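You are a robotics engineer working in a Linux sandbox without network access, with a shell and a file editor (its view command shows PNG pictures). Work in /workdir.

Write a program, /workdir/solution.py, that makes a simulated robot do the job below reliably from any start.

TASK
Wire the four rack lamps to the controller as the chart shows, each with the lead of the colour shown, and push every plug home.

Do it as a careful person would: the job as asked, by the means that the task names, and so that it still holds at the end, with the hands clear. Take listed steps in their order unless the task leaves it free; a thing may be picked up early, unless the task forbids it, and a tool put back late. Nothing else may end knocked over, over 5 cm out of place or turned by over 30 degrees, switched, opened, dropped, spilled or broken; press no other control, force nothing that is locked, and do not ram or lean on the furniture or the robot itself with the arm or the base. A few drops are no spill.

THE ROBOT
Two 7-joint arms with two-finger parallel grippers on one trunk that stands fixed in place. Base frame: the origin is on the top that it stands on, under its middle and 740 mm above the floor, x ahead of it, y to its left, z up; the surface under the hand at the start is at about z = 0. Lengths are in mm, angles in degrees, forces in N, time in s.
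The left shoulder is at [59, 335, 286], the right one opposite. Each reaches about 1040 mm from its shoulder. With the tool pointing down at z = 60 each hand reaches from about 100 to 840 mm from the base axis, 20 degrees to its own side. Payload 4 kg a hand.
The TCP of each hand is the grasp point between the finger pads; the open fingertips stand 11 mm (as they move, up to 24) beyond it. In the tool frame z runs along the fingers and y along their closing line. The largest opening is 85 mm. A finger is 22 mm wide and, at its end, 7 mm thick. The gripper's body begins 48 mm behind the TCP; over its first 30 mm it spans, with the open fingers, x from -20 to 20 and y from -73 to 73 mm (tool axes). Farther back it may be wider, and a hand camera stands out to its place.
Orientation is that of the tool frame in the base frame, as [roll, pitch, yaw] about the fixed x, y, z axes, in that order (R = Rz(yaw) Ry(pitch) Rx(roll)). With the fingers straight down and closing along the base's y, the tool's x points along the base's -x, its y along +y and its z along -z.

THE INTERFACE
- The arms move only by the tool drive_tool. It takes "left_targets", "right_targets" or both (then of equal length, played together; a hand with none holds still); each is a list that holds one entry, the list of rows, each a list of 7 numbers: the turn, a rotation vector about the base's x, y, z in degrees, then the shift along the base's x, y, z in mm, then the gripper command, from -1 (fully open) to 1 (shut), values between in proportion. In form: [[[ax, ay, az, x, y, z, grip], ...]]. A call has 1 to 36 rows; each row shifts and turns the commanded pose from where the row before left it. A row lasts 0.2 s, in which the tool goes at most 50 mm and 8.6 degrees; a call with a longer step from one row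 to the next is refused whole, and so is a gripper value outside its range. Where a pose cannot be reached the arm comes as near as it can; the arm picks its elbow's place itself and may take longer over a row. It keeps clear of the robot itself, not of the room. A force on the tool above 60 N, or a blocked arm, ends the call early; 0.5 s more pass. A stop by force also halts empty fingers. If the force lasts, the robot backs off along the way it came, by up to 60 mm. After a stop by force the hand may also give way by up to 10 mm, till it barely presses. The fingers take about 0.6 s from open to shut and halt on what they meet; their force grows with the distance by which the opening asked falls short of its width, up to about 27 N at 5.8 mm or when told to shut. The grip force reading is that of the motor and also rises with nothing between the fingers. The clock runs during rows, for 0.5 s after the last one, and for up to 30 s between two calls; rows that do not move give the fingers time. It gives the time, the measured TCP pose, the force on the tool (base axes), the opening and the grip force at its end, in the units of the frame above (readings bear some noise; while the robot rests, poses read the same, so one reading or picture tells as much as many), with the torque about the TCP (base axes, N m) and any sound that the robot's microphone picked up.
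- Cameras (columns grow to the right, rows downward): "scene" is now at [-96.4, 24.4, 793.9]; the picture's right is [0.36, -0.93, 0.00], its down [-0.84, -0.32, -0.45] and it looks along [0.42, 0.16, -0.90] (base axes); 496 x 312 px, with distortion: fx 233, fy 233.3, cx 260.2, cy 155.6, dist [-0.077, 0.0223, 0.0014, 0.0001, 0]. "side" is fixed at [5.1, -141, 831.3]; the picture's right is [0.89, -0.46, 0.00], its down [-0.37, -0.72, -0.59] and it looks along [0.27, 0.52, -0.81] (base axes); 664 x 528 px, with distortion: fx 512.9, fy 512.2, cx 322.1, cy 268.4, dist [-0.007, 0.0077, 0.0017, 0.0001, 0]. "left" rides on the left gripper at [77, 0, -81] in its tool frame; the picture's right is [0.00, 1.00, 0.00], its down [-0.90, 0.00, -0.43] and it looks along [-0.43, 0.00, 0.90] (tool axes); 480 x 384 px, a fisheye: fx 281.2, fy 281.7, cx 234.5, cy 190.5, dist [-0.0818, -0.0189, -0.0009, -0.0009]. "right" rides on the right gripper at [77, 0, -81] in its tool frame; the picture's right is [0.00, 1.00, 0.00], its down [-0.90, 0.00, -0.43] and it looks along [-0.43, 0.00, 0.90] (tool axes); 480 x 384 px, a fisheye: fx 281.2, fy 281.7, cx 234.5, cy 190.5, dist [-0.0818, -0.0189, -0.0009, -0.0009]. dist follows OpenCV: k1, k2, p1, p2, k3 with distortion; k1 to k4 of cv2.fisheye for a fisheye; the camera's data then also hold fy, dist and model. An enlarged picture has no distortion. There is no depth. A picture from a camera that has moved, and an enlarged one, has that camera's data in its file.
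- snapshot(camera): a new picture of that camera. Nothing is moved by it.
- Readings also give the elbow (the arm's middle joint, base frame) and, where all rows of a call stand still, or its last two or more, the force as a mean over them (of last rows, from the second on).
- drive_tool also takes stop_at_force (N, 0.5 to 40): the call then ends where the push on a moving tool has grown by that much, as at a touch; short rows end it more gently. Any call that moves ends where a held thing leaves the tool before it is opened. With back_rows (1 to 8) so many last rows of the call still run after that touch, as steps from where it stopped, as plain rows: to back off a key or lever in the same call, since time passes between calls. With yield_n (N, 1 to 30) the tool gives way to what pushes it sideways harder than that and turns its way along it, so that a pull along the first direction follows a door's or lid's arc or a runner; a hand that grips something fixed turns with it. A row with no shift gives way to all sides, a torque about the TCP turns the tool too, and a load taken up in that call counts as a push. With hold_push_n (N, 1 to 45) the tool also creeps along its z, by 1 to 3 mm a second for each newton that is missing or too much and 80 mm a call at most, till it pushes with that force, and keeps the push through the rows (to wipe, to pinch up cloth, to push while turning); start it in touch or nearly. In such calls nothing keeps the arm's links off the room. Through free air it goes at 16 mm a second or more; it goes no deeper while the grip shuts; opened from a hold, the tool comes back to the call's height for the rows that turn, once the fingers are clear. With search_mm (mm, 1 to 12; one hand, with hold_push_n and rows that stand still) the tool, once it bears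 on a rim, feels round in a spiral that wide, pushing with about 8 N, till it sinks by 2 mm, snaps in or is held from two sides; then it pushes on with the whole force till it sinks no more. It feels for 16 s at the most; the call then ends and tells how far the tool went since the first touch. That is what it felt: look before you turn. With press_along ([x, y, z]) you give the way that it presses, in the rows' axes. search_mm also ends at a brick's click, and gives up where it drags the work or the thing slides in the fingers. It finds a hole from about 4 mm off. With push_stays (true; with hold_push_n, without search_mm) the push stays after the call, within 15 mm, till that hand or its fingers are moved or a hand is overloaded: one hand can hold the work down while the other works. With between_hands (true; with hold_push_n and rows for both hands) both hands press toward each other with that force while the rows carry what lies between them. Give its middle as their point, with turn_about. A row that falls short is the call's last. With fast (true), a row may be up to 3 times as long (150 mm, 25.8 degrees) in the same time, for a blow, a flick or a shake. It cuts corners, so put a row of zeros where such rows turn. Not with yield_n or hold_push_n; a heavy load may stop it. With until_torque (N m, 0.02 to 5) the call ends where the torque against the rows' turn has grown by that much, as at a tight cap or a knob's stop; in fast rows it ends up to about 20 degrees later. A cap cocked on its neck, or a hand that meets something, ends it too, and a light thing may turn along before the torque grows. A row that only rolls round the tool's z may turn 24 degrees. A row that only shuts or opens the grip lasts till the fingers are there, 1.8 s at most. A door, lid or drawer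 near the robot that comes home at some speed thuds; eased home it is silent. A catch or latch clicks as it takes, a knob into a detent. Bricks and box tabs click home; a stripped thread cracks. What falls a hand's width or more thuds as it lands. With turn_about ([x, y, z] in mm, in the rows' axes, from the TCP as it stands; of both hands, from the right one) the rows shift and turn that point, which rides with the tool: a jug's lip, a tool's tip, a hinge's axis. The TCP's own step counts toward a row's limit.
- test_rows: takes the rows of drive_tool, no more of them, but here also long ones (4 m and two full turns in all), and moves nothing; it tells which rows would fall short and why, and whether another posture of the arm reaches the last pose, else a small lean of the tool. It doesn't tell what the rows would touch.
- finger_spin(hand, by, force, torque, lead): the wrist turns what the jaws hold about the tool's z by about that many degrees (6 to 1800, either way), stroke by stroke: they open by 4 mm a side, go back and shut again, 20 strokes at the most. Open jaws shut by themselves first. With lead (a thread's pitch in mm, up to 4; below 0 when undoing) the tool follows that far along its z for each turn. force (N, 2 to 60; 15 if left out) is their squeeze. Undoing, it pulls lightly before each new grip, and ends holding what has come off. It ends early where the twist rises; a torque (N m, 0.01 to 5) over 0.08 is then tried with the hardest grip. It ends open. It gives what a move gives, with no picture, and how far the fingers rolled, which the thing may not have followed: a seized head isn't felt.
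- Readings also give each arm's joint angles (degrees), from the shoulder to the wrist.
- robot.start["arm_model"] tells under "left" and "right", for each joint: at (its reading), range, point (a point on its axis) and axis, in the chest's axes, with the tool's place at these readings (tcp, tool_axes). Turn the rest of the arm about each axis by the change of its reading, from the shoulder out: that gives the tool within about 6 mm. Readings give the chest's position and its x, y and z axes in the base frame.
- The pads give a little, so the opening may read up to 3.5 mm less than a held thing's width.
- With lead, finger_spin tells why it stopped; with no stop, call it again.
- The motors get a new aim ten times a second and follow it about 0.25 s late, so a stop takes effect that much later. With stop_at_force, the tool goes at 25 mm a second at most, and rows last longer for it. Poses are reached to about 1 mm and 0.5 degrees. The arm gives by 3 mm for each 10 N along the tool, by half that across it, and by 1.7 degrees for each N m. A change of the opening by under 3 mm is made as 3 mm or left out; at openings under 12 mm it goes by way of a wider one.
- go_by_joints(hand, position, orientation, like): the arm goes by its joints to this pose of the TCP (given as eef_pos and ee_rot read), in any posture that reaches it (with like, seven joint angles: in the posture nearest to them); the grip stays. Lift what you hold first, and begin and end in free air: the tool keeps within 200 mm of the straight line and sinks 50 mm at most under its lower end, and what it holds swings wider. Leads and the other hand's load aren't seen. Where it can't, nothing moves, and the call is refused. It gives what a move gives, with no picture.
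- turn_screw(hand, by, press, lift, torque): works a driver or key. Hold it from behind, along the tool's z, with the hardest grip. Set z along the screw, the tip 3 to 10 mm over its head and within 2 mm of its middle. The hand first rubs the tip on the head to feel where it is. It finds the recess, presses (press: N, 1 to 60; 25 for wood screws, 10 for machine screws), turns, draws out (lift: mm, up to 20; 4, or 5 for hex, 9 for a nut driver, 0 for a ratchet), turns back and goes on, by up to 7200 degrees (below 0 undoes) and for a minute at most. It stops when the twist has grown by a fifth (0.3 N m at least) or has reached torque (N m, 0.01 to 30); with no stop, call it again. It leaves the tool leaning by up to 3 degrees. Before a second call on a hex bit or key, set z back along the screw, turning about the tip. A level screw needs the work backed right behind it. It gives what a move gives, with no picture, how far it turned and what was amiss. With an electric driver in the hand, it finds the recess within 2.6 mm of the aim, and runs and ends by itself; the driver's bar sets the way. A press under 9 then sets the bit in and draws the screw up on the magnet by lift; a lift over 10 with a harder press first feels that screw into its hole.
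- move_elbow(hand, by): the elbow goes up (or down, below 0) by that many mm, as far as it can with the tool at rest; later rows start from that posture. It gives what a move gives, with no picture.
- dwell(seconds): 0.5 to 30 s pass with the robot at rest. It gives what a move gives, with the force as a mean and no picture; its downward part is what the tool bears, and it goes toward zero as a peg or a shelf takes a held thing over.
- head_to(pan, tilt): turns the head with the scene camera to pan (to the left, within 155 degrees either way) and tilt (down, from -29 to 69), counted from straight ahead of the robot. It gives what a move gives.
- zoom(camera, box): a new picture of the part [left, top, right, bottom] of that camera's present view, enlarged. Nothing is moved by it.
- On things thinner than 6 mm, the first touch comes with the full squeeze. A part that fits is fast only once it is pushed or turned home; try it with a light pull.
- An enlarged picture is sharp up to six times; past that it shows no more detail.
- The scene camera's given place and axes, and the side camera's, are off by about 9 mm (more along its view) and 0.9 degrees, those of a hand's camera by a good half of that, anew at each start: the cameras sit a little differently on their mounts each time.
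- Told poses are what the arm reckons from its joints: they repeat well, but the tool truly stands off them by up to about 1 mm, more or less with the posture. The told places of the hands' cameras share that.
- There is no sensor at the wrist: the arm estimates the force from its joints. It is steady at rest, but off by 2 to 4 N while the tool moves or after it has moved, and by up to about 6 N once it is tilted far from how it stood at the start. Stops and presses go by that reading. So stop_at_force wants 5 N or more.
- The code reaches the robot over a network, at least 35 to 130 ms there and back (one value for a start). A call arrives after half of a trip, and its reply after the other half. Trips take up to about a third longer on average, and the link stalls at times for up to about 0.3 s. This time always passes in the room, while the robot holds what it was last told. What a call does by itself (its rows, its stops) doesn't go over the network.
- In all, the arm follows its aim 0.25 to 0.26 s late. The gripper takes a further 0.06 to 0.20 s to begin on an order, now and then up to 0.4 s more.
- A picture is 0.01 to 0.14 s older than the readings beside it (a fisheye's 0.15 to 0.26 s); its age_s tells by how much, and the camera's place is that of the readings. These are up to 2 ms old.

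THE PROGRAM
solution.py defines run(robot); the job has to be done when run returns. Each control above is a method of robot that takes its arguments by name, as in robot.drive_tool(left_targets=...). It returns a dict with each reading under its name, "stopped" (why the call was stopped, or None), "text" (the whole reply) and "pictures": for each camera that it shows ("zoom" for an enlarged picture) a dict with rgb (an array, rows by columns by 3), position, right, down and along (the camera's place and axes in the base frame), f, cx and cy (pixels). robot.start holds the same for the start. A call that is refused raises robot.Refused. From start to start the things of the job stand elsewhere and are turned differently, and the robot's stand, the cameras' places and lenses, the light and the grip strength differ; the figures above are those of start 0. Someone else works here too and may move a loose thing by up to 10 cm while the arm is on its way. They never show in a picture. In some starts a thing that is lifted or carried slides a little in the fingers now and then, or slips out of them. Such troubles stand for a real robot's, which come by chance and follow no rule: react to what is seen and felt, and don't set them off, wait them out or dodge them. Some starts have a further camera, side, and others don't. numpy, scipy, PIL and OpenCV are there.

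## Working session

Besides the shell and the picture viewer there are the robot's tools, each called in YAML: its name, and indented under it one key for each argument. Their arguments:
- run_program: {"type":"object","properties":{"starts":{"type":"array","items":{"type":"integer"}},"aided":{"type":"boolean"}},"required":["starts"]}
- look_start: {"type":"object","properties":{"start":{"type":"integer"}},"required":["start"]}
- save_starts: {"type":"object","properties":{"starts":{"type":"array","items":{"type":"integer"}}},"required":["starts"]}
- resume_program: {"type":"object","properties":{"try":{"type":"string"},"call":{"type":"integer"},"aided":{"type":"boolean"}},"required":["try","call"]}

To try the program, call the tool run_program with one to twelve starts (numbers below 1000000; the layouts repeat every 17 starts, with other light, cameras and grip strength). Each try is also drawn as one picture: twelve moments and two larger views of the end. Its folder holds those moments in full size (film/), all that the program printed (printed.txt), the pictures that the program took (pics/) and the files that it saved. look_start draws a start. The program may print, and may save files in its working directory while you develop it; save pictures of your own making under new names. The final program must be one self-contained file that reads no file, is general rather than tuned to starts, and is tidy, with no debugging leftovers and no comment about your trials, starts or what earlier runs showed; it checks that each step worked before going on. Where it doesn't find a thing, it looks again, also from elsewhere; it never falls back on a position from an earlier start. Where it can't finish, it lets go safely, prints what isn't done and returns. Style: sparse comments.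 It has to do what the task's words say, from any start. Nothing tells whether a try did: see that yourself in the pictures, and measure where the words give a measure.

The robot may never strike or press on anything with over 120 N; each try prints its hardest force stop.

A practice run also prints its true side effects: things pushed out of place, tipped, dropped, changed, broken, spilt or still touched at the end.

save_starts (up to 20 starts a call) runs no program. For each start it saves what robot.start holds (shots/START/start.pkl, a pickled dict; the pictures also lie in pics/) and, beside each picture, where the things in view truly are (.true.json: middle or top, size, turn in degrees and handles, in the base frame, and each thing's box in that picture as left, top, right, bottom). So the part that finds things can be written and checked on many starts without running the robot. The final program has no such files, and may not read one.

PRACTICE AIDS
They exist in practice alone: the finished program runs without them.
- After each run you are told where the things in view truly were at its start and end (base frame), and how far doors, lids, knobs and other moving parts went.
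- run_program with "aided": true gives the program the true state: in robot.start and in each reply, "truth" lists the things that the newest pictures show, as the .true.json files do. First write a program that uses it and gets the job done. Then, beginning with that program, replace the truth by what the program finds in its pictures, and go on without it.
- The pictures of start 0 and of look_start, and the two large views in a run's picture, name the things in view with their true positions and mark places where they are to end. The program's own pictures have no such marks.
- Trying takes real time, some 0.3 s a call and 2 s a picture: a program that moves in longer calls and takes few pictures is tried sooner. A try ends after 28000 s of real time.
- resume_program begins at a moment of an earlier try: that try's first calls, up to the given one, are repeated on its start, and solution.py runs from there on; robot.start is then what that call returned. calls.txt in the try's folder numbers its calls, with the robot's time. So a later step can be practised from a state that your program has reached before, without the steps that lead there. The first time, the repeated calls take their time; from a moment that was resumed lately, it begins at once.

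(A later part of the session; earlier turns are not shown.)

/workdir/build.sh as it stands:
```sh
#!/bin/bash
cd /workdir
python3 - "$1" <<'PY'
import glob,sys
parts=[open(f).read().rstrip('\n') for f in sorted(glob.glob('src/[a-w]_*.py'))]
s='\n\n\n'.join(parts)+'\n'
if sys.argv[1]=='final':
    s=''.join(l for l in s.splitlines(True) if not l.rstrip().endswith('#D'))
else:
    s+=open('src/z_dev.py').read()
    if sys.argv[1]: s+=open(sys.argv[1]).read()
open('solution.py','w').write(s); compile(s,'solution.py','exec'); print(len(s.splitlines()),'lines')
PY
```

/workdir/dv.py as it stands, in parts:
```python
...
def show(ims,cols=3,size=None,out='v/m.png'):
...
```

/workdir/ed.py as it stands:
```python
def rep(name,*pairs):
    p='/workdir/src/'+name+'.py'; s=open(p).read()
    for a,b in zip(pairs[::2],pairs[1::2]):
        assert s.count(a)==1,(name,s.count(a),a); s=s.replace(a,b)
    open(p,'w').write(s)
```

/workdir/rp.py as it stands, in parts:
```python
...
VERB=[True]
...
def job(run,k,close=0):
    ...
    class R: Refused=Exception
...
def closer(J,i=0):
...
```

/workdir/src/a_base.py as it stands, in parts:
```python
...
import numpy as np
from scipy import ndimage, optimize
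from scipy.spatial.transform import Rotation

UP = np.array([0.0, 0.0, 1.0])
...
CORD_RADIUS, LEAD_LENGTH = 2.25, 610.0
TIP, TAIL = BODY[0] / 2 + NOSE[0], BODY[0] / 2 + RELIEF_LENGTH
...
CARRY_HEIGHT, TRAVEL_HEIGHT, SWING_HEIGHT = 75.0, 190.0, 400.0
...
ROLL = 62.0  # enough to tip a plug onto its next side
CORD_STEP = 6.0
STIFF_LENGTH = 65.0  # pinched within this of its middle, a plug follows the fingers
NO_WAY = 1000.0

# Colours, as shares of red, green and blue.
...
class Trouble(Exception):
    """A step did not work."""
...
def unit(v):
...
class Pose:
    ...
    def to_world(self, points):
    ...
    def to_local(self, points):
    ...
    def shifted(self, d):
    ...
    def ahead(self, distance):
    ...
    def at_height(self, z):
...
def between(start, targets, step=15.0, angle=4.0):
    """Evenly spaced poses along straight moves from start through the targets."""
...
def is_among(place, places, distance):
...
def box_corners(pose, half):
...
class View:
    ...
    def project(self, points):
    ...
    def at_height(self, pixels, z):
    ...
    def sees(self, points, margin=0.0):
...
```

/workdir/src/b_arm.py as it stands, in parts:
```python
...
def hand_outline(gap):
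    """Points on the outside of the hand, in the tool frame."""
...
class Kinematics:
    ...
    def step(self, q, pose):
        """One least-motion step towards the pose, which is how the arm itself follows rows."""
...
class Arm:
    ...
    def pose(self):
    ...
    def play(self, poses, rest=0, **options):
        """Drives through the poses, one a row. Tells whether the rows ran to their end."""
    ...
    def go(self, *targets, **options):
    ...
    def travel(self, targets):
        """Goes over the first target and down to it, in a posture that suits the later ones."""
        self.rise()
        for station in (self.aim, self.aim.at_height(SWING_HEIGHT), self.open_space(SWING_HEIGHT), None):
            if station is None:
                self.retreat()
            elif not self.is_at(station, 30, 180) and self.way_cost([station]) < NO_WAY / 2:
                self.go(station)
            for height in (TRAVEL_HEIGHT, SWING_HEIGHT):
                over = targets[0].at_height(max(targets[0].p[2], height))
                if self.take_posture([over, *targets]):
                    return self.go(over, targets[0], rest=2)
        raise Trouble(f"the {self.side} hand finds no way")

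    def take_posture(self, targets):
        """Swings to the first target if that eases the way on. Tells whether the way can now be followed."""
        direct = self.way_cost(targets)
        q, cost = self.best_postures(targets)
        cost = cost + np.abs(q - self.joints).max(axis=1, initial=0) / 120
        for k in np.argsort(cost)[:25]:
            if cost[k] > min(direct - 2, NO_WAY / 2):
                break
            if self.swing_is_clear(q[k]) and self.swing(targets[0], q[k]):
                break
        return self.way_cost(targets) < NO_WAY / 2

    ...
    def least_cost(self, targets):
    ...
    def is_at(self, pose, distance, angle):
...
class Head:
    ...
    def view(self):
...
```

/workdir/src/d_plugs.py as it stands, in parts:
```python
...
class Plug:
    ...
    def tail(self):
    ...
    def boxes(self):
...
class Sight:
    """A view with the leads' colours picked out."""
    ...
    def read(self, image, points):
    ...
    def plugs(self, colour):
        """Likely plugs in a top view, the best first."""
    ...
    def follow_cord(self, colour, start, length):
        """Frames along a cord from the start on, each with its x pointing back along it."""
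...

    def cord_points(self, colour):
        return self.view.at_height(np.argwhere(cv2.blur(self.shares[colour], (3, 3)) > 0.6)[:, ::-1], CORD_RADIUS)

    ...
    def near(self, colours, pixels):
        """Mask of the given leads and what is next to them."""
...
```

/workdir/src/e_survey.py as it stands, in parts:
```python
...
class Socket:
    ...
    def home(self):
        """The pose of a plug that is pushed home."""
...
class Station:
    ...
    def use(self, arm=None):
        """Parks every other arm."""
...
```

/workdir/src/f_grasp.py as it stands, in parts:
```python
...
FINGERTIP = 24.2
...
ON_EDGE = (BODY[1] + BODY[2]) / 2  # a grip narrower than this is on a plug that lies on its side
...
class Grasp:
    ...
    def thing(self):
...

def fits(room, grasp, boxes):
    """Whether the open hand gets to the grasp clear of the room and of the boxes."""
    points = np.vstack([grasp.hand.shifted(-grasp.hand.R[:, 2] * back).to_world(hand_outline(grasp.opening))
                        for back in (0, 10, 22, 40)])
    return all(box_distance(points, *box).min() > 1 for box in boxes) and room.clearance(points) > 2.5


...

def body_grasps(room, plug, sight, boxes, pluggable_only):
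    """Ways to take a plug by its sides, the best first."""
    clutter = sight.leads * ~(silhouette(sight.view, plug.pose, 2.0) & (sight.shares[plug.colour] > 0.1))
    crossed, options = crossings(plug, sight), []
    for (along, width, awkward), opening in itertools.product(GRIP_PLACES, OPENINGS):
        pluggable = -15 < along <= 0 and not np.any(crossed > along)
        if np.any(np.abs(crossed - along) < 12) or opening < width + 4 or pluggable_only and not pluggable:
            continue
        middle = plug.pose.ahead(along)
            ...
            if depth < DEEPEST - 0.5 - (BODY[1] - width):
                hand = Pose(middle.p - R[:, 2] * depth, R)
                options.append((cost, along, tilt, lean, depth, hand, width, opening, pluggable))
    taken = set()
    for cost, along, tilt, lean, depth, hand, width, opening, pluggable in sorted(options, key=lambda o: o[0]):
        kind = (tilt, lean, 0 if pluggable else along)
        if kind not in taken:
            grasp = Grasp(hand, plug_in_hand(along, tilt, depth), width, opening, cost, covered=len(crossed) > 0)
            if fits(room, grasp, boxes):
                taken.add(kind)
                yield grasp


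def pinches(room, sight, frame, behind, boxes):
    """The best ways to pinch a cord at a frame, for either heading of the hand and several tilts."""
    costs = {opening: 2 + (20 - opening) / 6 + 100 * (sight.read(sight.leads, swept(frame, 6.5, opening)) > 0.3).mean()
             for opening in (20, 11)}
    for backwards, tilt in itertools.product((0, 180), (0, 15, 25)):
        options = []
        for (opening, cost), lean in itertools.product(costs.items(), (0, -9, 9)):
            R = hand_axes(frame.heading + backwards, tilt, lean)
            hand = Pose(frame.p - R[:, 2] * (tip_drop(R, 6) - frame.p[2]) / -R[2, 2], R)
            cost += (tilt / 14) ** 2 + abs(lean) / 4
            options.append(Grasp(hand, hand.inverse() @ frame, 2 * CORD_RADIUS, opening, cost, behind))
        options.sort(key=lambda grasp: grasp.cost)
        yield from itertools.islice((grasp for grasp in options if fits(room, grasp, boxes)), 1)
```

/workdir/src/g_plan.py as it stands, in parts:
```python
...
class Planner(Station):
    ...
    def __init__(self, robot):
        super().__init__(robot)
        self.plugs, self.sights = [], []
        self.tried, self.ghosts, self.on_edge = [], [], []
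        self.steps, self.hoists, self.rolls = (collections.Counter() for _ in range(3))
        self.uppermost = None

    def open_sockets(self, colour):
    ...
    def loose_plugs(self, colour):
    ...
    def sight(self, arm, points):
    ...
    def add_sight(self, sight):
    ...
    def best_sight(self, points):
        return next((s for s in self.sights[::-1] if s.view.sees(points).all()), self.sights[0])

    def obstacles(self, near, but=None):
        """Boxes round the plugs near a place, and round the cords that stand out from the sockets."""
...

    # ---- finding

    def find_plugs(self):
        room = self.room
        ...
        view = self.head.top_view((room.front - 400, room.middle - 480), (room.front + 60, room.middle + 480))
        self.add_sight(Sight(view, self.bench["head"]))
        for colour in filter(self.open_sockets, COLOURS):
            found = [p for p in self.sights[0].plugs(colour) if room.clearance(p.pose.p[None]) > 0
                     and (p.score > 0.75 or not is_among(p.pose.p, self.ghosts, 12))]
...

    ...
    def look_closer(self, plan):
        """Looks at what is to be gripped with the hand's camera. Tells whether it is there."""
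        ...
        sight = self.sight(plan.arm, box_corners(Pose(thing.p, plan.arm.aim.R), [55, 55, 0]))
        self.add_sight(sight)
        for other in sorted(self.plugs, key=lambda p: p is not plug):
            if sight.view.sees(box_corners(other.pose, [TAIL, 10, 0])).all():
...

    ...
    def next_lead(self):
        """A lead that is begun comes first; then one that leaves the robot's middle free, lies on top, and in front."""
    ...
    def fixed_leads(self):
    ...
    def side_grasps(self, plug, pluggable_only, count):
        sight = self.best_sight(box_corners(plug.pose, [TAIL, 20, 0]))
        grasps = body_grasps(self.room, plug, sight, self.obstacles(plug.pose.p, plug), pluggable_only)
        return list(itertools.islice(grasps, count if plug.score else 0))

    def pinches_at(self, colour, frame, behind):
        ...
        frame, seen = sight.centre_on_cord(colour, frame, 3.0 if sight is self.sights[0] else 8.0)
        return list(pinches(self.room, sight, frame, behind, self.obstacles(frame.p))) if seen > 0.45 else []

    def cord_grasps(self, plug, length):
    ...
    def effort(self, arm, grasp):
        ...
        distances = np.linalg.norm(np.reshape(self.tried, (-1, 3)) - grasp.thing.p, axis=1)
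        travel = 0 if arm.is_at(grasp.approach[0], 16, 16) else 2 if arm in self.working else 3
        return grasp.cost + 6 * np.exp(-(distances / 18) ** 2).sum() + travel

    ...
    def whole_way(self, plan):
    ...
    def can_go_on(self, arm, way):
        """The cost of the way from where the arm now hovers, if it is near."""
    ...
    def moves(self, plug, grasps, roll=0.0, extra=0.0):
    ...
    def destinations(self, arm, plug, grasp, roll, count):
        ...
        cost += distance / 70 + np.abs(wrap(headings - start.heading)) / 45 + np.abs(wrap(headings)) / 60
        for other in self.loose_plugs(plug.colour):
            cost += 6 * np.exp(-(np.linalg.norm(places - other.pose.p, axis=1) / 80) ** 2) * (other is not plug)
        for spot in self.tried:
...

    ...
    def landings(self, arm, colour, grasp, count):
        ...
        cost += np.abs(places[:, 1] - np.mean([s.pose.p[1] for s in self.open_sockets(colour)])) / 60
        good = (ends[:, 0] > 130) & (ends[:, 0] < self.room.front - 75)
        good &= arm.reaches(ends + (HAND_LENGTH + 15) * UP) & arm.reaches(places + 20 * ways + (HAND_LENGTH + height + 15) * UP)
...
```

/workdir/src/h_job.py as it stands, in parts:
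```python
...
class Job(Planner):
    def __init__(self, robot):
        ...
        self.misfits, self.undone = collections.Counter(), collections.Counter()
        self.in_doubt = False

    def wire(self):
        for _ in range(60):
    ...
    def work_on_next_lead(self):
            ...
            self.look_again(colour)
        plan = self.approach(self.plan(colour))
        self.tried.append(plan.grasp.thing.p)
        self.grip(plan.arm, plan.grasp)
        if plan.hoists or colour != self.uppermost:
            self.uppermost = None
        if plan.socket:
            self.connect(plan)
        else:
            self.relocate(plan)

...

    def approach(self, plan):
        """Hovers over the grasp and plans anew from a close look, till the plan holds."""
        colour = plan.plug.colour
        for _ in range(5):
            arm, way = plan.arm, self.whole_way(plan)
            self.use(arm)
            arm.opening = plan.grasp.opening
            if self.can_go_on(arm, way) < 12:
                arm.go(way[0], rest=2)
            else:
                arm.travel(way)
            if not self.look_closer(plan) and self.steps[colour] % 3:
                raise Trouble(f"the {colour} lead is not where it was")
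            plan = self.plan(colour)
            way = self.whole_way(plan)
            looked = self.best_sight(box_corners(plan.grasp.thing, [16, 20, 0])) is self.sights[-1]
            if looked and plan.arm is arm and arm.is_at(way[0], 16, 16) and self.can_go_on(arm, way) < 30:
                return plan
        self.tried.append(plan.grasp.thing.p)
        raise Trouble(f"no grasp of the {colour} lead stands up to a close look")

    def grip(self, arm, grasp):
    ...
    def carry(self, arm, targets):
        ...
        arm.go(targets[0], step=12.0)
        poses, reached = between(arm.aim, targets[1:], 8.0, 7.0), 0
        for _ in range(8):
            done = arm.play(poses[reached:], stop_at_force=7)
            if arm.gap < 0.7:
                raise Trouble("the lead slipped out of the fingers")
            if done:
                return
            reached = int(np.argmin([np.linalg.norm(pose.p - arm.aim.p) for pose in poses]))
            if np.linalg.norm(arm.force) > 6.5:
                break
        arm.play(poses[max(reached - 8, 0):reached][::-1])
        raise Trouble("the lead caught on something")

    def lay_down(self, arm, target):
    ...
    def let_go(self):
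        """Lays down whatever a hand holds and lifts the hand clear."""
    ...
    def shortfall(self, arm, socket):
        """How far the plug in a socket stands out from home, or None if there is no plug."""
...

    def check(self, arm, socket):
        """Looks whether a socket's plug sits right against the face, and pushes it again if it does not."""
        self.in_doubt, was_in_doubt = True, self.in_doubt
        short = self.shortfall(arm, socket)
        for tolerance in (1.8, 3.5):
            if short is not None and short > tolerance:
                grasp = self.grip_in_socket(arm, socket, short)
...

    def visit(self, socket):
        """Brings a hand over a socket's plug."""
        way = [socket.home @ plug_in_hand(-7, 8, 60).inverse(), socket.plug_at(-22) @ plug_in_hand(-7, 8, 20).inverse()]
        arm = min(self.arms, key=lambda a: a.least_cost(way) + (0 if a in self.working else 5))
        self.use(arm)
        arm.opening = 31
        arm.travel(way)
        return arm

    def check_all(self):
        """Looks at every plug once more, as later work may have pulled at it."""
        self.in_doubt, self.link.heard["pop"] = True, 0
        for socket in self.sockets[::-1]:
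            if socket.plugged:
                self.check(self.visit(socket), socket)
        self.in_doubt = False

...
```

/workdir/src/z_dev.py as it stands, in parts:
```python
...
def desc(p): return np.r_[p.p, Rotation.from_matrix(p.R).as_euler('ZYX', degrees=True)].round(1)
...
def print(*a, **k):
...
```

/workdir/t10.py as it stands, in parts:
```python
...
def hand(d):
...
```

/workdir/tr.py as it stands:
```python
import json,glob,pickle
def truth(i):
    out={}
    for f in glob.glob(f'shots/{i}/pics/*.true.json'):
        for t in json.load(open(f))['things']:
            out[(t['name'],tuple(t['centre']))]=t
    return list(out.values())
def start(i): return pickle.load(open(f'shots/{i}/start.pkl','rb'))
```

```bash
cd /workdir; cat x8.py | head -30; cat > e1.py <<'E'
from ed import rep
rep('a_base','''NO_WAY = 1000.0
''','''HANGING_LENGTH = 240.0  # within this of a socket, a cord may be off the bench
NO_WAY = 1000.0
''','''from scipy import ndimage, optimize
''','''from scipy import ndimage, optimize
from scipy.spatial import KDTree
''')
rep('d_plugs','''    def cord_points(self, colour):
''','''    def hanging_points(self, colour, tail):
        """Where the cord from a socket may be; a top view leaves its height open."""
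        start = Pose(self.view.at_height(self.view.project(tail.p), CORD_RADIUS), tail.R)
        return np.array([self.view.at_height(self.view.project(frame.p), z)
                         for k, frame in enumerate(self.follow_cord(colour, start, HANGING_LENGTH))
                         for z in np.arange(CORD_RADIUS, min(54, 10 + (HANGING_LENGTH - k * CORD_STEP) / 2.8), 5)])

    def allows(self, colour, points):
        """Which of the points may lie on a cord, going by this close view."""
        mask = self.near([colour], round(5 * self.view.focal[0] / self.view.pose.p[2])).astype(np.float32)
        return ~self.view.sees(points) | (self.read(mask, points[None])[0] > 0.5)

    def cord_points(self, colour):
''')
rep('f_grasp','''def fits(room, grasp, boxes):
    """Whether the open hand gets to the grasp clear of the room and of the boxes."""
''','''def fits(room, grasp, boxes, cords):
    """Whether the open hand gets to the grasp clear of the room and the boxes, with no cord between its fingers."""
    x, y, z = grasp.hand.to_local(cords).T
    if np.any((np.abs(x) < 16) & (np.abs(y) < grasp.opening / 2 + 7) & (z < FINGERTIP + 8)):
        return False
''','def body_grasps(room, plug, sight, boxes, pluggable_only):','def body_grasps(room, plug, sight, boxes, cords, pluggable_only):',
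'''            if fits(room, grasp, boxes):
                taken''','''            if fits(room, grasp, boxes, cords):
                taken''',
'def pinches(room, sight, frame, behind, boxes):','def pinches(room, sight, frame, behind, boxes, cords):',
'if fits(room, grasp, boxes)), 1)','if fits(room, grasp, boxes, cords)), 1)')
rep('g_plan','''        self.plugs, self.sights = [], []
        self.tried,''','''        self.plugs, self.sights, self.fixed = [], [], {}
        self.tried,''',
'''        self.uppermost = None

''','''        self.uppermost = None
        self.haste = 0.0

''',
'''    # ---- finding

''','''    def fixed_points(self, lowest=0.0):
        """Where cords may be that would pull at a socket if a hand took them along."""
        points = np.vstack([np.zeros((0, 3)), *self.fixed.values()])
        return points[points[:, 2] > lowest]

    def overhang(self, places, reach):
        """From 1 right under a hanging cord to 0 well beyond reach of any."""
        return np.exp(-(KDTree(self.fixed_points(20)[:, :2]).query(places[:, :2])[0] / reach) ** 2)

    # ---- finding

''',
'''        self.add_sight(Sight(view, self.bench["head"]))
''','''        top = Sight(view, self.bench["head"])
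        self.add_sight(top)
        self.fixed = {}
        for colour in self.fixed_leads():
            parts = [top.hanging_points(colour, s.home.ahead(-TAIL)) for s in self.sockets if s.colour == colour and s.plugged]
            self.fixed[colour] = np.vstack(parts if self.open_sockets(colour) else [*parts, top.cord_points(colour)])
''','found = [p for p in self.sights[0].plugs(colour) if','found = [p for p in top.plugs(colour) if',
'''        self.add_sight(sight)
        for other''','''        self.fixed = {colour: points[sight.allows(colour, points)] for colour, points in self.fixed.items()}
        self.add_sight(sight)
        for other''',
'self.obstacles(plug.pose.p, plug), pluggable_only)','self.obstacles(plug.pose.p, plug), self.fixed_points(10), pluggable_only)',
'''        return list(pinches(self.room, sight, frame, behind, self.obstacles(frame.p))) if seen > 0.45 else []''',
'''        grasps = pinches(self.room, sight, frame, behind, self.obstacles(frame.p), self.fixed_points())
        return list(grasps) if seen > 0.45 else []''',
'travel = 0 if arm.is_at','travel = -self.haste if arm.is_at',
'''        for other in self.loose_plugs(plug.colour):
            cost +=''','''        cost += 12 * self.overhang(places, 35)
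        for other in self.loose_plugs(plug.colour):
            cost +=''',
'''        good = (ends[:, 0] > 130)''','''        cost += 12 * self.overhang(places, 70)
        good = (ends[:, 0] > 130)''')
rep('b_arm','''                over = targets[0].at_height(max(targets[0].p[2], height))
''','''                over = self.drawn_in(targets[0].at_height(max(targets[0].p[2], height)))
''','''    def take_posture(self, targets):
''','''    def drawn_in(self, pose):
        """The pose, moved level towards the shoulder if it is at the end of the arm's reach."""
        out = pose.to_world(self.kinematics.wrist) - self.kinematics.shoulder
        excess = np.hypot(out[0], out[1]) - np.sqrt(712 ** 2 - out[2] ** 2)
        return pose.shifted(-max(excess, 0) * unit(out * [1, 1, 0]))

    def take_posture(self, targets):
''')
rep('h_job','''        self.in_doubt = False

    def wire''','''        self.in_doubt = self.pulled = False

    def wire''',
'''        plan = self.approach(self.plan(colour))
        self.tried.append(plan.grasp.thing.p)
''','''        plan = self.approach(colour)
''','''    def approach(self, plan):
        """Hovers over the grasp and plans anew from a close look, till the plan holds."""
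        colour = plan.plug.colour
        for _ in range(5):
            arm, way = plan.arm, self.whole_way(plan)
            self.use(arm)
            arm.opening = plan.grasp.opening
            if self.can_go_on(arm, way) < 12:
                arm.go(way[0], rest=2)
            else:
                arm.travel(way)
            if not self.look_closer(plan) and self.steps[colour] % 3:
                raise Trouble(f"the {colour} lead is not where it was")
            plan = self.plan(colour)
            way = self.whole_way(plan)
            looked = self.best_sight(box_corners(plan.grasp.thing, [16, 20, 0])) is self.sights[-1]
            if looked and plan.arm is arm and arm.is_at(way[0], 16, 16) and self.can_go_on(arm, way) < 30:
                return plan
        self.tried.append(plan.grasp.thing.p)
        raise Trouble(f"no grasp of the {colour} lead stands up to a close look")
''','''    def approach(self, colour):
        """Hovers over a grasp and plans anew from a close look, till the plan holds."""
        plan = self.plan(colour)
        try:
            for self.haste in (0, 2, 5, 9, 14, 20):
                arm, way = plan.arm, self.whole_way(plan)
                self.use(arm)
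                arm.opening = plan.grasp.opening
                if self.can_go_on(arm, way) < 12:
                    arm.go(way[0], rest=2)
                else:
                    arm.travel(way)
                if not self.look_closer(plan) and self.steps[colour] % 3:
                    raise Trouble(f"the {colour} lead is not where it was")
                plan = self.plan(colour)
                way = self.whole_way(plan)
                looked = self.best_sight(box_corners(plan.grasp.thing, [16, 20, 0])) is self.sights[-1]
                if looked and plan.arm is arm and arm.is_at(way[0], 16, 16) and self.can_go_on(arm, way) < 30:
                    return plan
            raise Trouble(f"no grasp of the {colour} lead stands up to a close look")
        finally:
            self.tried.append(plan.grasp.thing.p)
''','''        poses, reached = between(arm.aim, targets[1:], 8.0, 7.0), 0
        for _ in range(8):
            done = arm.play(poses[reached:], stop_at_force=7)
            if arm.gap < 0.7:
                raise Trouble("the lead slipped out of the fingers")
            if done:
                return
            reached = int(np.argmin([np.linalg.norm(pose.p - arm.aim.p) for pose in poses]))
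            if np.linalg.norm(arm.force) > 6.5:
                break
        arm.play(poses[max(reached - 8, 0):reached][::-1])
        raise Trouble("the lead caught on something")
''','''        poses = between(arm.aim, targets[1:], 8.0, 7.0)
        done = arm.play(poses, stop_at_force=7)
        if arm.gap < 0.7:
            raise Trouble("the lead slipped out of the fingers")
        if not done:
            self.pulled = True
            reached = int(np.argmin([np.linalg.norm(pose.p - arm.aim.p) for pose in poses]))
            arm.play(poses[max(reached - 8, 0):reached][::-1])
            raise Trouble("the lead caught on something")
''',
'''    def check(self, arm, socket):
        """Looks whether a socket's plug sits right against the face, and pushes it again if it does not."""
        self.in_doubt, was_in_doubt = True, self.in_doubt
        short = self.shortfall(arm, socket)
        for tolerance in (1.8, 3.5):
''','''    def check(self, arm, socket, push_anyway=False):
        """Looks whether a socket's plug sits right against the face, and pushes it again if it does not."""
        self.in_doubt, was_in_doubt = True, self.in_doubt
        short = self.shortfall(arm, socket)
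        for tolerance in (-np.inf if push_anyway else 1.0, 3.5):
''','''        arm = min(self.arms, key=lambda a: a.least_cost(way) + (0 if a in self.working else 5))
        self.use(arm)
        arm.opening = 31
        arm.travel(way)
        return arm
''','''        for arm in sorted(self.arms, key=lambda a: a.least_cost(way) + (0 if a in self.working else 5)):
            with contextlib.suppress(Trouble):
                self.use(arm)
                arm.opening = 31
                arm.travel(way)
                return arm
        raise Trouble(f"no hand gets to {socket}")
''','''        """Looks at every plug once more, as later work may have pulled at it."""
        self.in_doubt, self.link.heard["pop"] = True, 0
        for socket in self.sockets[::-1]:
            if socket.plugged:
                self.check(self.visit(socket), socket)
''','''        """Looks at every plug once more. If a cord was pulled on the way, the last round pushes them all again."""
        self.pulled |= self.link.heard["pop"] > 0
        self.in_doubt, self.link.heard["pop"] = True, 0
        last_round = all(s.plugged for s in self.sockets)
        for socket in self.sockets[::-1]:
            if socket.plugged:
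                self.check(self.visit(socket), socket, self.pulled and last_round)
''')
E
python3 e1.py; grep -n "short = self.shortfall" src/h_job.py
```

```text
def quick(robot):
    J=Job(robot); J.find_row()
    yc=min((5,55,105,305),key=lambda v:abs(v-J.room.middle))
    for b,dy in zip(J.boxes,(330,205,0,-205,-330)): b.pose=Pose(np.array([421.,yc+dy,45.]),np.eye(3))
    for s,c in zip(J.sockets,'blue red red yellow blue green yellow green'.split()): s.colour=c
    J.fill_room(0.); J.use(); J.calibrate_head()
    for a in J.arms: J.bench[a.side]=J.bench['head']
    return J

def save(name,rgb): cv2.imwrite(name+'.png',rgb[...,::-1])

def hoist(J,colour,alpha,lam,tag):
    J.use(); J.find_plugs(); top=J.sights[0]; save(tag+'_a',top.view.rgb)
    opts=[]
    for p in [p for p in J.plugs if p.colour==colour]:
        fr=top.follow_cord(colour,Pose(p.pose.ahead(-TAIL).p,axes(p.pose.heading)),330)
        for k,f in enumerate(fr):
            b=TAIL+k*CORD_STEP
            if b<255 or k%2: continue
            f,seen=top.centre_on_cord(colour,f,3.)
            if seen<.45: continue
            clutter=(top.read(top.leads,swept(f,6.5,20))>.3).mean()
            for back,tilt in itertools.product((0,180),(0,15,30)):
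                R=hand_axes(f.heading+back,tilt); hand=Pose(f.p-R[:,2]*(tip_drop(R,6)-f.p[2])/-R[2,2],R)
                g=Grasp(hand,hand.inverse()@f,4.5,20,abs(b-305)/15+tilt/10+100*clutter,b)
                if fits(J.room,g,J.obstacles(f.p)): opts.append((g,p))
    opts.sort(key=lambda o:o[0].cost); plans=[]
    for g,p in opts[:12]:
        f=g.hand@g.held; long=max(g.behind,610-g.behind); H=long+45
251:        short = self.shortfall(arm, socket)
257:                short = self.shortfall(arm, socket)
```

```bash
cd /workdir; cat > e2.py <<'E'
from ed import rep
rep('h_job','''        for _ in range(60):
            try:
                if self.in_doubt or self.link.heard["pop"] or all(s.plugged for s in self.sockets):
                    self.check_all()
                    if all(s.plugged for s in self.sockets):
                        return
                self.work_on_next_lead()
            except Trouble as trouble:
                print(f"Trying again: {trouble}.")
                self.let_go()
''','''        for _ in range(70):
            if self.in_doubt or self.link.heard["pop"] or self.all_plugged:
                self.attempt(self.check_all)
            if not self.all_plugged:
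                self.attempt(self.work_on_next_lead)
            elif not self.in_doubt:
                return

    @property
    def all_plugged(self):
        return all(socket.plugged for socket in self.sockets)

    def attempt(self, step):
        try:
            step()
        except Trouble as trouble:
            print(f"Trying again: {trouble}.")
            self.let_go()
''','last_round = all(s.plugged for s in self.sockets)','last_round = self.all_plugged',
'''        if is_among(plan.plug.pose.p, self.on_edge, 25):
            self.rolls[colour] += 1
            self.on_edge = []
''','''        if is_among(plan.plug.pose.p, self.on_edge, 25):
            self.rolls[colour] += plan.rolls
            self.on_edge = [] if plan.grasp.behind else [plan.goals[-1].p]
''','''        if arm.gap < ON_EDGE and self.rolls[colour] % 3 < 2:
''','''        self.narrow[colour] += arm.gap < ON_EDGE
        if arm.gap < ON_EDGE and self.narrow[colour] % 4:
''','self.misfits[colour] = self.rolls[colour] = 0\n','self.misfits[colour] = 0\n',
'self.steps[colour] = self.rolls[colour] = self.misfits[colour] = 0','self.steps[colour] = self.narrow[colour] = self.misfits[colour] = 0',
'self.misfits, self.undone = collections.Counter(), collections.Counter()','self.misfits, self.narrow, self.undone = (collections.Counter() for _ in range(3))')
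rep('g_plan','''        return self.goals[0].p[2] > TRAVEL_HEIGHT

''','''        return self.goals[0].p[2] > TRAVEL_HEIGHT

    @property
    def rolls(self):
        return abs(self.goals[-1].R[2, 1]) > 0.5

''','''                options += self.moves(plug, self.cord_grasps(plug, 56), ROLL * (-1) ** self.rolls[colour], -10)
                options += self.moves(plug, self.cord_grasps(plug, 56), -ROLL * (-1) ** self.rolls[colour], -6)
''','''                for roll, bonus in ((ROLL, -18), (-ROLL, -14)):
                    options += self.moves(plug, self.cord_grasps(plug, 68), roll * (-1) ** self.rolls[colour], bonus)
''')
rep('g_plan','("hoist" if plan.hoists else "move")','("hoist" if plan.hoists else "roll" if plan.rolls else "move")')
E
python3 e2.py; cat > t31.py <<'E'
from rp import *
for a in sys.argv[1:]:
    run,k=a.split(':'); J=job(run,int(k)); t=time.time(); c=J.next_lead(); J.steps[c]+=1; print('==',a,c,{k:len(v) for k,v in J.fixed.items()})
    try:
        p=J.plan(c); print('   t %.1f'%(time.time()-t),flush=True)
        for i in range(min(2,len(J.after))):
            arm=closer(J,i); p.arm=arm; VERB[0]=False; s=J.sight(arm,None); J.fixed={colour: points[s.allows(colour, points)] for colour, points in J.fixed.items()}; J.add_sight(s); VERB[0]=True
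            print({k:len(v) for k,v in J.fixed.items()}); p=J.plan(c)
    except Trouble as e: print('TROUBLE',e)
E
python3 t31.py 015_start3:6 015_start3:2 015_start6:4 015_start6:2 015_start9:5 015_start9:6 015_start9:7 015_start7:10 015_start3:13 2>&1 | grep -v PLUGS
```

```text
== 015_start3:6 red {'red': 350, 'blue': 2892}
PLAN red port 1 from the left right cost 11.3 6.1 behind 0 held [-5.  0. 26.] open 31 [ 359.   26.   32. -179.    6. -173.] 
   t 0.6
{'red': 350, 'blue': 2846}
PLAN red port 1 from the left right cost 7.4 6.1 behind 0 held [-5.  0. 26.] open 31 [ 359.   26.   32. -179.    6. -173.] 
{'red': 350, 'blue': 2846}
PLAN red port 1 from the left right cost 10.3 6.1 behind 0 held [-5.  0. 26.] open 31 [ 359.   26.   32. -179.    6. -173.] 
== 015_start3:2 red {'blue': 2949}
PLAN red hoist left cost 29.6 3.4 behind 269 held [ 0.  0. 25.] open 20 [ 268. -255.   26.  106.   15.  180.] [194. -16. 371. 126. -15.   0.]
   t 1.5
{'blue': 2949}
PLAN red hoist left cost 26.9 3.8 behind 272 held [ 0.  0. 25.] open 20 [ 309. -256.   26.   70.   15.  180.] [262.   1. 368.  70. -15.   0.]
{'blue': 2596}
PLAN red hoist left cost 25.9 3.8 behind 272 held [ 0.  0. 25.] open 20 [ 309. -256.   26.   70.   15.  180.] [262.   1. 368.  70. -15.   0.]
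== 015_start6:4 red {'red': 350, 'blue': 2835}
PLAN red port 1 from the left right cost 12.8 7.6 behind 0 held [-13.   0.  27.] open 31 [ 385.   81.   32.  165.    6. -173.] 
   t 0.4
{'red': 350, 'blue': 2550}
PLAN red port 1 from the left right cost 7.6 6.8 behind 0 held [-13.   0.  27.] open 31 [ 385.   81.   32.  165.    6. -173.] 
{'red': 350, 'blue': 2550}
PLAN red move right cost 36.0 6.9 behind 146 held [ 0.  0. 26.] open 11 [257. 127.  27. 158.  15. 171.] [310.  95.   4. -14.   0.   0.]
== 015_start6:2 red {'blue': 2918}
PLAN red hoist left cost 23.1 4.3 behind 289 held [ 0.  0. 25.] open 20 [ 210. -184.   26.  -16.   15.  180.] [262.  35. 351.   4. -15.  -0.]
   t 6.8
{'blue': 2918}
PLAN red hoist left cost 18.0 4.1 behind 289 held [ 0.  0. 25.] open 20 [ 210. -182.   26.   -0.   15.  180.] [262.  35. 351.  20. -15.  -0.]
{'blue': 2290}
PLAN red hoist left cost 20.7 3.1 behind 285 held [ 0.  0. 25.] open 20 [ 220. -176.   26.   28.   15.  180.] [262.  35. 355.  48. -15.   0.]
== 015_start9:5 red {'red': 350, 'blue': 2803}
PLAN red move right cost 30.1 3.5 behind 206 held [ 0.  0. 22.] open 11 [218.  52.  24. 152.   0. 180.] [326.  28.   4. -42.   0.   0.]
   t 1.1
{'red': 350, 'blue': 2454}
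PLAN red move right cost 27.8 3.5 behind 206 held [ 0.  0. 22.] open 11 [217.  51.  24. 152.   0. 180.] [326.  28.   4. -42.   0.   0.]
{'red': 350, 'blue': 2454}
PLAN red move right cost 23.8 5.8 behind 182 held [ 0.  0. 24.] open 11 [234.  35.  25. 136.   0. 171.] [326.  44.   4. -49.   0.   0.]
== 015_start9:6 red {'red': 350, 'blue': 2795}
PLAN red move right cost 30.0 3.5 behind 206 held [ 0.  0. 22.] open 11 [218.  52.  24. 152.   0. 180.] [326.  28.   4. -42.   0.   0.]
   t 1.2
{'red': 350, 'blue': 2423}
PLAN red move right cost 27.7 3.5 behind 206 held [ 0.  0. 22.] open 11 [218.  51.  24. 152.   0. 180.] [326.  28.   4. -42.   0.   0.]
{'red': 350, 'blue': 2423}
PLAN red move right cost 27.7 3.5 behind 206 held [ 0.  0. 22.] open 11 [218.  51.  24. 152.   0. 180.] [326.  28.   4. -42.   0.   0.]
== 015_start9:7 red {'red': 350, 'blue': 2805}
PLAN red move right cost 30.1 3.5 behind 206 held [ 0.  0. 22.] open 11 [218.  52.  24. 152.   0. 180.] [326.  28.   4. -43.   0.   0.]
   t 1.4
{'red': 350, 'blue': 2474}
PLAN red move right cost 27.8 3.5 behind 206 held [ 0.  0. 22.] open 11 [217.  51.  24. 152.   0. 180.] [326.  28.   4. -43.   0.   0.]
{'red': 350, 'blue': 2436}
PLAN red move right cost 30.1 3.5 behind 206 held [ 0.  0. 22.] open 11 [219.  50.  24. 152.   0. 180.] [326.  28.   4. -43.   0.   0.]
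== 015_start7:10 green {'yellow': 3983, 'red': 2628, 'blue': 2886, 'green': 350}
PLAN green lamp 4 from the left right cost 18.2 7.2 behind 0 held [-9.  0. 29.] open 31 [ 353.  -61.   33. -165.   12.  173.] 
   t 0.2
{'yellow': 3887, 'red': 2628, 'blue': 2558, 'green': 294}
PLAN green lamp 4 from the left right cost 15.2 7.2 behind 0 held [-9.  0. 29.] open 31 [ 353.  -61.   33. -165.   12.  173.] 
{'yellow': 3814, 'red': 2628, 'blue': 2538, 'green': 282}
PLAN green lamp 4 from the left right cost 15.2 7.2 behind 0 held [-9.  0. 29.] open 31 [ 353.  -61.   33. -165.   12.  173.] 
== 015_start3:13 green {'yellow': 4033, 'red': 2919, 'blue': 2835, 'green': 350}
PLAN green port 4 from the left left cost 8.9 3.6 behind 0 held [-5.  0. 24.] open 31 [ 335. -155.   30.  164.    6.  180.] 
   t 0.3
{'yellow': 4033, 'red': 2919, 'blue': 2835, 'green': 350}
PLAN green port 4 from the left left cost 3.9 3.6 behind 0 held [-5.  0. 24.] open 31 [ 335. -155.   30.  164.    6.  180.] 
{'yellow': 4033, 'red': 2919, 'blue': 2835, 'green': 350}
PLAN green port 4 from the left left cost 7.9 3.6 behind 0 held [-5.  0. 24.] open 31 [ 335. -155.   30.  164.    6.  180.] 
```

```bash
cd /workdir; cat > t32.py <<'E'
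from rp import *
ims=[]
for a in sys.argv[1:]:
    run,k,i=a.split(':'); VERB[0]=False; J=job(run,int(k)); c=J.next_lead(); J.steps[c]+=1
    p=J.plan(c); arm=closer(J,int(i)); p.arm=arm; J.look_closer(p); p=J.plan(c); g=p.grasp
    for S,k in ((J.sights[-1],1),(J.sights[0],3)):
        v=S.view; im=cv2.resize(v.rgb,None,fx=k,fy=k,interpolation=cv2.INTER_CUBIC)
        for q in J.fixed_points(10):
            u=(v.project(q)+.5)*k; cv2.circle(im,tuple(int(x) for x in u),1,(255,int(q[2]*5),255),-1)
        for q in g.hand.to_world(hand_outline(g.opening))[:120]:
            if q[2]<50: u=(v.project(q)+.5)*k; cv2.circle(im,tuple(int(x) for x in u),1,(0,0,0),-1)
        if k>1:
            u=(v.project(g.hand.p)*k).astype(int); im=np.pad(im,((240,240),(240,240),(0,0)))[u[1]:u[1]+480,u[0]:u[0]+480]
        ims.append(np.ascontiguousarray(im))
    L=g.hand.to_local(J.fixed_points(10)); m=(np.abs(L[:,0])<16)&(np.abs(L[:,1])<60); print(a,g.opening,desc(g.hand),np.abs(L[m,1]).min(initial=99), len(J.after))
show(ims,4,400)
E
python3 t32.py 015_start3:6:0 015_start6:4:0 015_start7:10:1 015_start3:13:0
```

```text
015_start3:6:0 31 [ 354.54   26.49   32.41 -179.46    5.96 -172.96] 2.415559991089508 40
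015_start6:4:0 31 [372.24  80.02  30.04 159.16  21.89 172.45] 0.25011952720039443 5
015_start7:10:1 31 [ 345.14  -61.68   33.15 -163.25   11.91  172.85] 0.044898313158464806 53
015_start3:13:0 31 [ 331.85 -150.62   30.42  169.24    6.    180.  ] 5.661878526783659 22
```

View /workdir/v/m.png

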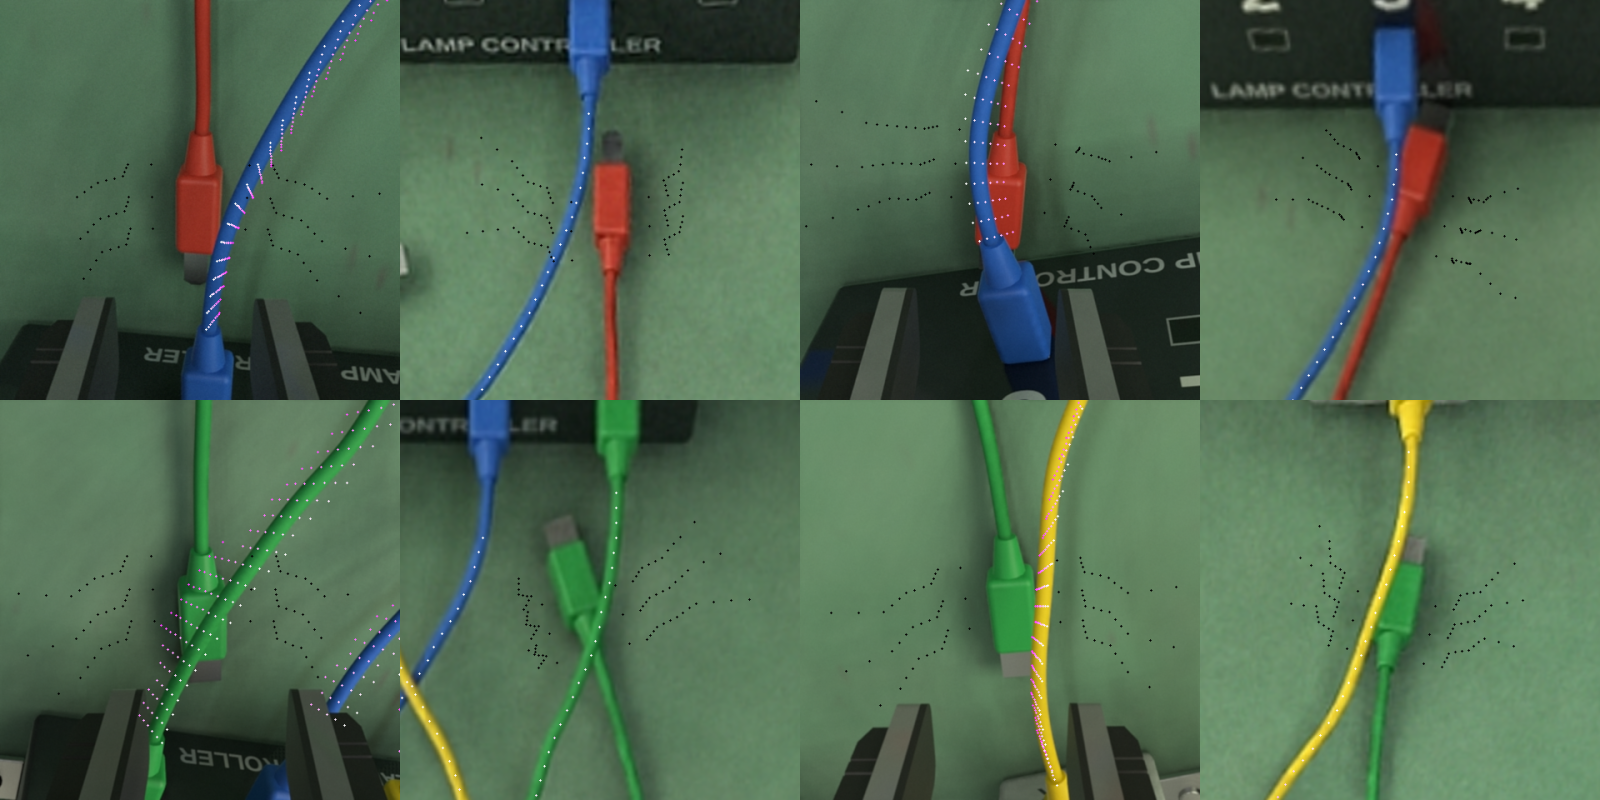

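```bash
cd /workdir; grep -n "fits(" -A8 src/f_grasp.py | head -50; grep -n "def fits" -r *.py src | head
```

```text
66:def fits(room, grasp, boxes, cords):
67-    """Whether the open hand gets to the grasp clear of the room and the boxes, with no cord between its fingers."""
68-    x, y, z = grasp.hand.to_local(cords).T
69-    if np.any((np.abs(x) < 16) & (np.abs(y) < grasp.opening / 2 + 7) & (z < FINGERTIP + 8)):
70-        return False
71-    points = np.vstack([grasp.hand.shifted(-grasp.hand.R[:, 2] * back).to_world(hand_outline(grasp.opening))
72-                        for back in (0, 10, 22, 40)])
73-    return all(box_distance(points, *box).min() > 1 for box in boxes) and room.clearance(points) > 2.5
74-
--
110:            if fits(room, grasp, boxes, cords):
111-                taken.add(kind)
112-                yield grasp
113-
114-
115-def pinches(room, sight, frame, behind, boxes, cords):
116-    """The best ways to pinch a cord at a frame, for either heading of the hand and several tilts."""
117-    costs = {opening: 2 + (20 - opening) / 6 + 100 * (sight.read(sight.leads, swept(frame, 6.5, opening)) > 0.3).mean()
118-             for opening in (20, 11)}
--
127:        yield from itertools.islice((grasp for grasp in options if fits(room, grasp, boxes, cords)), 1)
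e1.py:24:rep('f_grasp','''def fits(room, grasp, boxes):
e1.py:26:''','''def fits(room, grasp, boxes, cords):
solution.py:1270:def fits(room, grasp, boxes):
src/f_grasp.py:66:def fits(room, grasp, boxes, cords):
```

```bash
cd /workdir; python3 - <<'E'
from ed import rep
rep('f_grasp','        cords = min((sight','        littered = min((sight','+ cords * (2 if','+ littered * (2 if')
E
python3 t31.py 015_start3:6  015_start6:4  015_start7:10 015_start3:13 2>&1 | grep -v PLUGS; python3 t32.py 015_start3:6:0 015_start6:4:0 015_start7:10:1 015_start3:13:0
```

```text
== 015_start3:6 red {'red': 350, 'blue': 2892}
PLAN red move left cost 10.4 2.0 behind 62 held [ 0.  0. 21.] open 20 [305.  23.  24.  -0.   0. 180.] [326. -35.   5.   0.   0.   0.]
   t 1.6
{'red': 350, 'blue': 2846}
PLAN red move right cost 8.6 2.0 behind 62 held [ 0.  0. 21.] open 20 [305.  23.  24. 180.   0. 180.] [326. -35.   5.   0.   0.   0.]
{'red': 350, 'blue': 2846}
PLAN red move right cost 9.5 2.0 behind 62 held [ 0.  0. 21.] open 20 [305.  23.  24. 180.   0. 180.] [326. -35.   5.   0.   0.   0.]
== 015_start6:4 red {'red': 350, 'blue': 2835}
PLAN red move right cost 37.0 6.9 behind 146 held [ 0.  0. 26.] open 11 [257. 127.  27. 158.  15. 171.] [310.  95.   4. -14.   0.   0.]
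   t 0.7
{'red': 350, 'blue': 2550}
PLAN red move right cost 36.0 6.9 behind 146 held [ 0.  0. 26.] open 11 [257. 128.  27. 158.  15. 171.] [310.  95.   4. -14.   0.   0.]
{'red': 350, 'blue': 2550}
PLAN red move right cost 36.0 6.9 behind 146 held [ 0.  0. 26.] open 11 [257. 127.  27. 158.  15. 171.] [310.  95.   4. -14.   0.   0.]
== 015_start7:10 green {'green': 350, 'yellow': 3983, 'red': 2628, 'blue': 2886}
PLAN green move left cost 13.2 2.0 behind 74 held [ 0.  0. 22.] open 20 [296. -76.  24.  16.   0. 180.] [ 310. -116.    4.   48.    0.    0.]
   t 1.5
{'green': 294, 'yellow': 3887, 'red': 2628, 'blue': 2558}
PLAN green move left cost 13.2 2.0 behind 74 held [ 0.  0. 22.] open 20 [296. -76.  24.  16.   0. 180.] [ 310. -116.    4.   48.    0.    0.]
{'green': 282, 'yellow': 3814, 'red': 2628, 'blue': 2538}
PLAN green move left cost 13.2 2.0 behind 74 held [ 0.  0. 22.] open 20 [296. -76.  24.  16.   0. 180.] [ 310. -116.    4.   48.    0.    0.]
== 015_start3:13 green {'green': 350, 'yellow': 4033, 'red': 2919, 'blue': 2835}
PLAN green move left cost 12.4 3.5 behind 62 held [ 0.  0. 21.] open 11 [ 281. -145.   24.  176.    0. -180.] [326. -51.   5.  -4.   0.   0.]
   t 1.7
{'green': 350, 'yellow': 4033, 'red': 2919, 'blue': 2835}
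PLAN green move left cost 10.0 3.5 behind 62 held [ 0.  0. 21.] open 11 [ 282. -145.   24.  176.    0.  180.] [326. -51.   5.  -4.   0.   0.]
{'green': 350, 'yellow': 4033, 'red': 2919, 'blue': 2835}
PLAN green move left cost 11.4 3.5 behind 62 held [ 0.  0. 21.] open 11 [ 282. -145.   24.  176.    0.  180.] [326. -51.   5.  -4.   0.   0.]
015_start3:6:0 20 [ 312.22   23.01   24.2   179.81    0.   -180.  ] 18.38508190087742 40
015_start6:4:0 20 [251.44 129.61  27.46 155.58  14.81 170.69] 17.24335174068507 5
015_start7:10:1 11 [ 303.39  -73.46   24.2  -165.76    0.   -180.  ] 13.923608537377884 53
015_start3:13:0 20 [ 277.98 -144.94   24.2   177.24    0.    180.  ] 17.567998085381273 22
```

```bash
cd /workdir; python3 - <<'E'
from ed import rep
rep('g_plan','''        cost += 12 * self.overhang(places, 35)
''','''        cost += 12 * self.overhang(places, 35) + 6 * self.overhang(ends, 25)
        cost += 3 * np.max([self.overhang(ends + part * (start.p - ends), 15) for part in np.arange(0.1, 0.9, 0.1)], axis=0)
''','LEAD_LENGTH - 160 - grasp.behind','LEAD_LENGTH - 115 - grasp.behind','.at_height(28 if dragged else 60), end]','.at_height(60), end]',
'''        return np.exp(-(KDTree(self.fixed_points(20)[:, :2]).query(places[:, :2])[0] / reach) ** 2)''',
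'''        distance, _ = KDTree(self.fixed_points(20)[:, :2]).query(places[:, :2], distance_upper_bound=2 * reach)
        return np.exp(-(distance / reach) ** 2)''')
E
python3 t31.py 015_start3:6  015_start6:4  015_start7:10 015_start3:13 015_start9:5 2>&1 | grep -v PLUGS
```

```text
== 015_start3:6 red {'red': 350, 'blue': 2892}
PLAN red move left cost 10.3 2.0 behind 62 held [ 0.  0. 21.] open 20 [305.  23.  24.  -0.   0. 180.] [326. -35.   5.   0.   0.   0.]
   t 1.9
{'red': 350, 'blue': 2846}
PLAN red move right cost 8.4 2.0 behind 62 held [ 0.  0. 21.] open 20 [305.  23.  24. 180.   0. 180.] [326. -35.   5.   0.   0.   0.]
{'red': 350, 'blue': 2846}
PLAN red move right cost 9.3 2.0 behind 62 held [ 0.  0. 21.] open 20 [305.  23.  24. 180.   0. 180.] [326. -35.   5.   0.   0.   0.]
== 015_start6:4 red {'red': 350, 'blue': 2835}
PLAN red move right cost 32.7 5.8 behind 158 held [ 0.  0. 24.] open 11 [ 252.  130.   25.  -24.    0. -171.] [294.  95.   4. -12.   0.   0.]
   t 1.0
{'red': 350, 'blue': 2550}
PLAN red move right cost 31.7 5.8 behind 158 held [ 0.  0. 24.] open 11 [ 252.  130.   25.  -24.    0. -171.] [294.  95.   4. -12.   0.   0.]
{'red': 350, 'blue': 2550}
PLAN red move right cost 31.7 5.8 behind 158 held [ 0.  0. 24.] open 11 [ 252.  130.   25.  -24.    0. -171.] [294.  95.   4. -12.   0.   0.]
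== 015_start7:10 green {'yellow': 3983, 'red': 2628, 'blue': 2886, 'green': 350}
PLAN green move left cost 15.0 4.2 behind 62 held [ 0.  0. 22.] open 20 [ 308.  -76.   25. -164.    0.  171.] [ 310. -116.    5.  -24.    0.    0.]
   t 1.7
{'yellow': 3887, 'red': 2628, 'blue': 2558, 'green': 294}
PLAN green move left cost 15.0 4.2 behind 62 held [ 0.  0. 22.] open 20 [ 308.  -76.   25. -164.    0.  171.] [ 310. -116.    5.  -24.    0.    0.]
{'yellow': 3814, 'red': 2628, 'blue': 2538, 'green': 282}
PLAN green move left cost 15.0 4.2 behind 62 held [ 0.  0. 22.] open 20 [ 308.  -76.   25. -164.    0.  171.] [ 310. -116.    5.  -24.    0.    0.]
== 015_start3:13 green {'yellow': 4033, 'red': 2919, 'blue': 2835, 'green': 350}
PLAN green move left cost 12.6 3.9 behind 50 held [ 0.  0. 20.] open 11 [ 293. -146.   24.   -8.    0.  180.] [ 326. -211.    7.   -8.    0.    0.]
   t 1.7
{'yellow': 4033, 'red': 2919, 'blue': 2835, 'green': 350}
PLAN green move left cost 12.4 3.5 behind 62 held [ 0.  0. 21.] open 11 [ 282. -145.   24.   -4.    0.  180.] [ 326. -211.    5.   -4.    0.    0.]
{'yellow': 4033, 'red': 2919, 'blue': 2835, 'green': 350}
PLAN green move left cost 12.4 3.5 behind 62 held [ 0.  0. 21.] open 11 [ 282. -145.   24.  176.    0.  180.] [ 326. -211.    5.   -4.    0.    0.]
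== 015_start9:5 red {'red': 350, 'blue': 2803}
PLAN red move right cost 31.4 3.5 behind 206 held [ 0.  0. 22.] open 11 [218.  52.  24. 152.   0. 180.] [326.  28.   4. -42.   0.   0.]
   t 0.8
{'red': 350, 'blue': 2454}
PLAN red move right cost 29.0 3.5 behind 206 held [ 0.  0. 22.] open 11 [217.  51.  24. 152.   0. 180.] [326.  28.   4. -42.   0.   0.]
{'red': 350, 'blue': 2454}
PLAN red move right cost 27.0 3.5 behind 206 held [ 0.  0. 22.] open 11 [217.  52.  24. 152.   0. 180.] [326.  28.   4. -42.   0.   0.]
```

```bash
cd /workdir; ./build.sh; cp -r src old/src_016
```

```text
2063 lines
```

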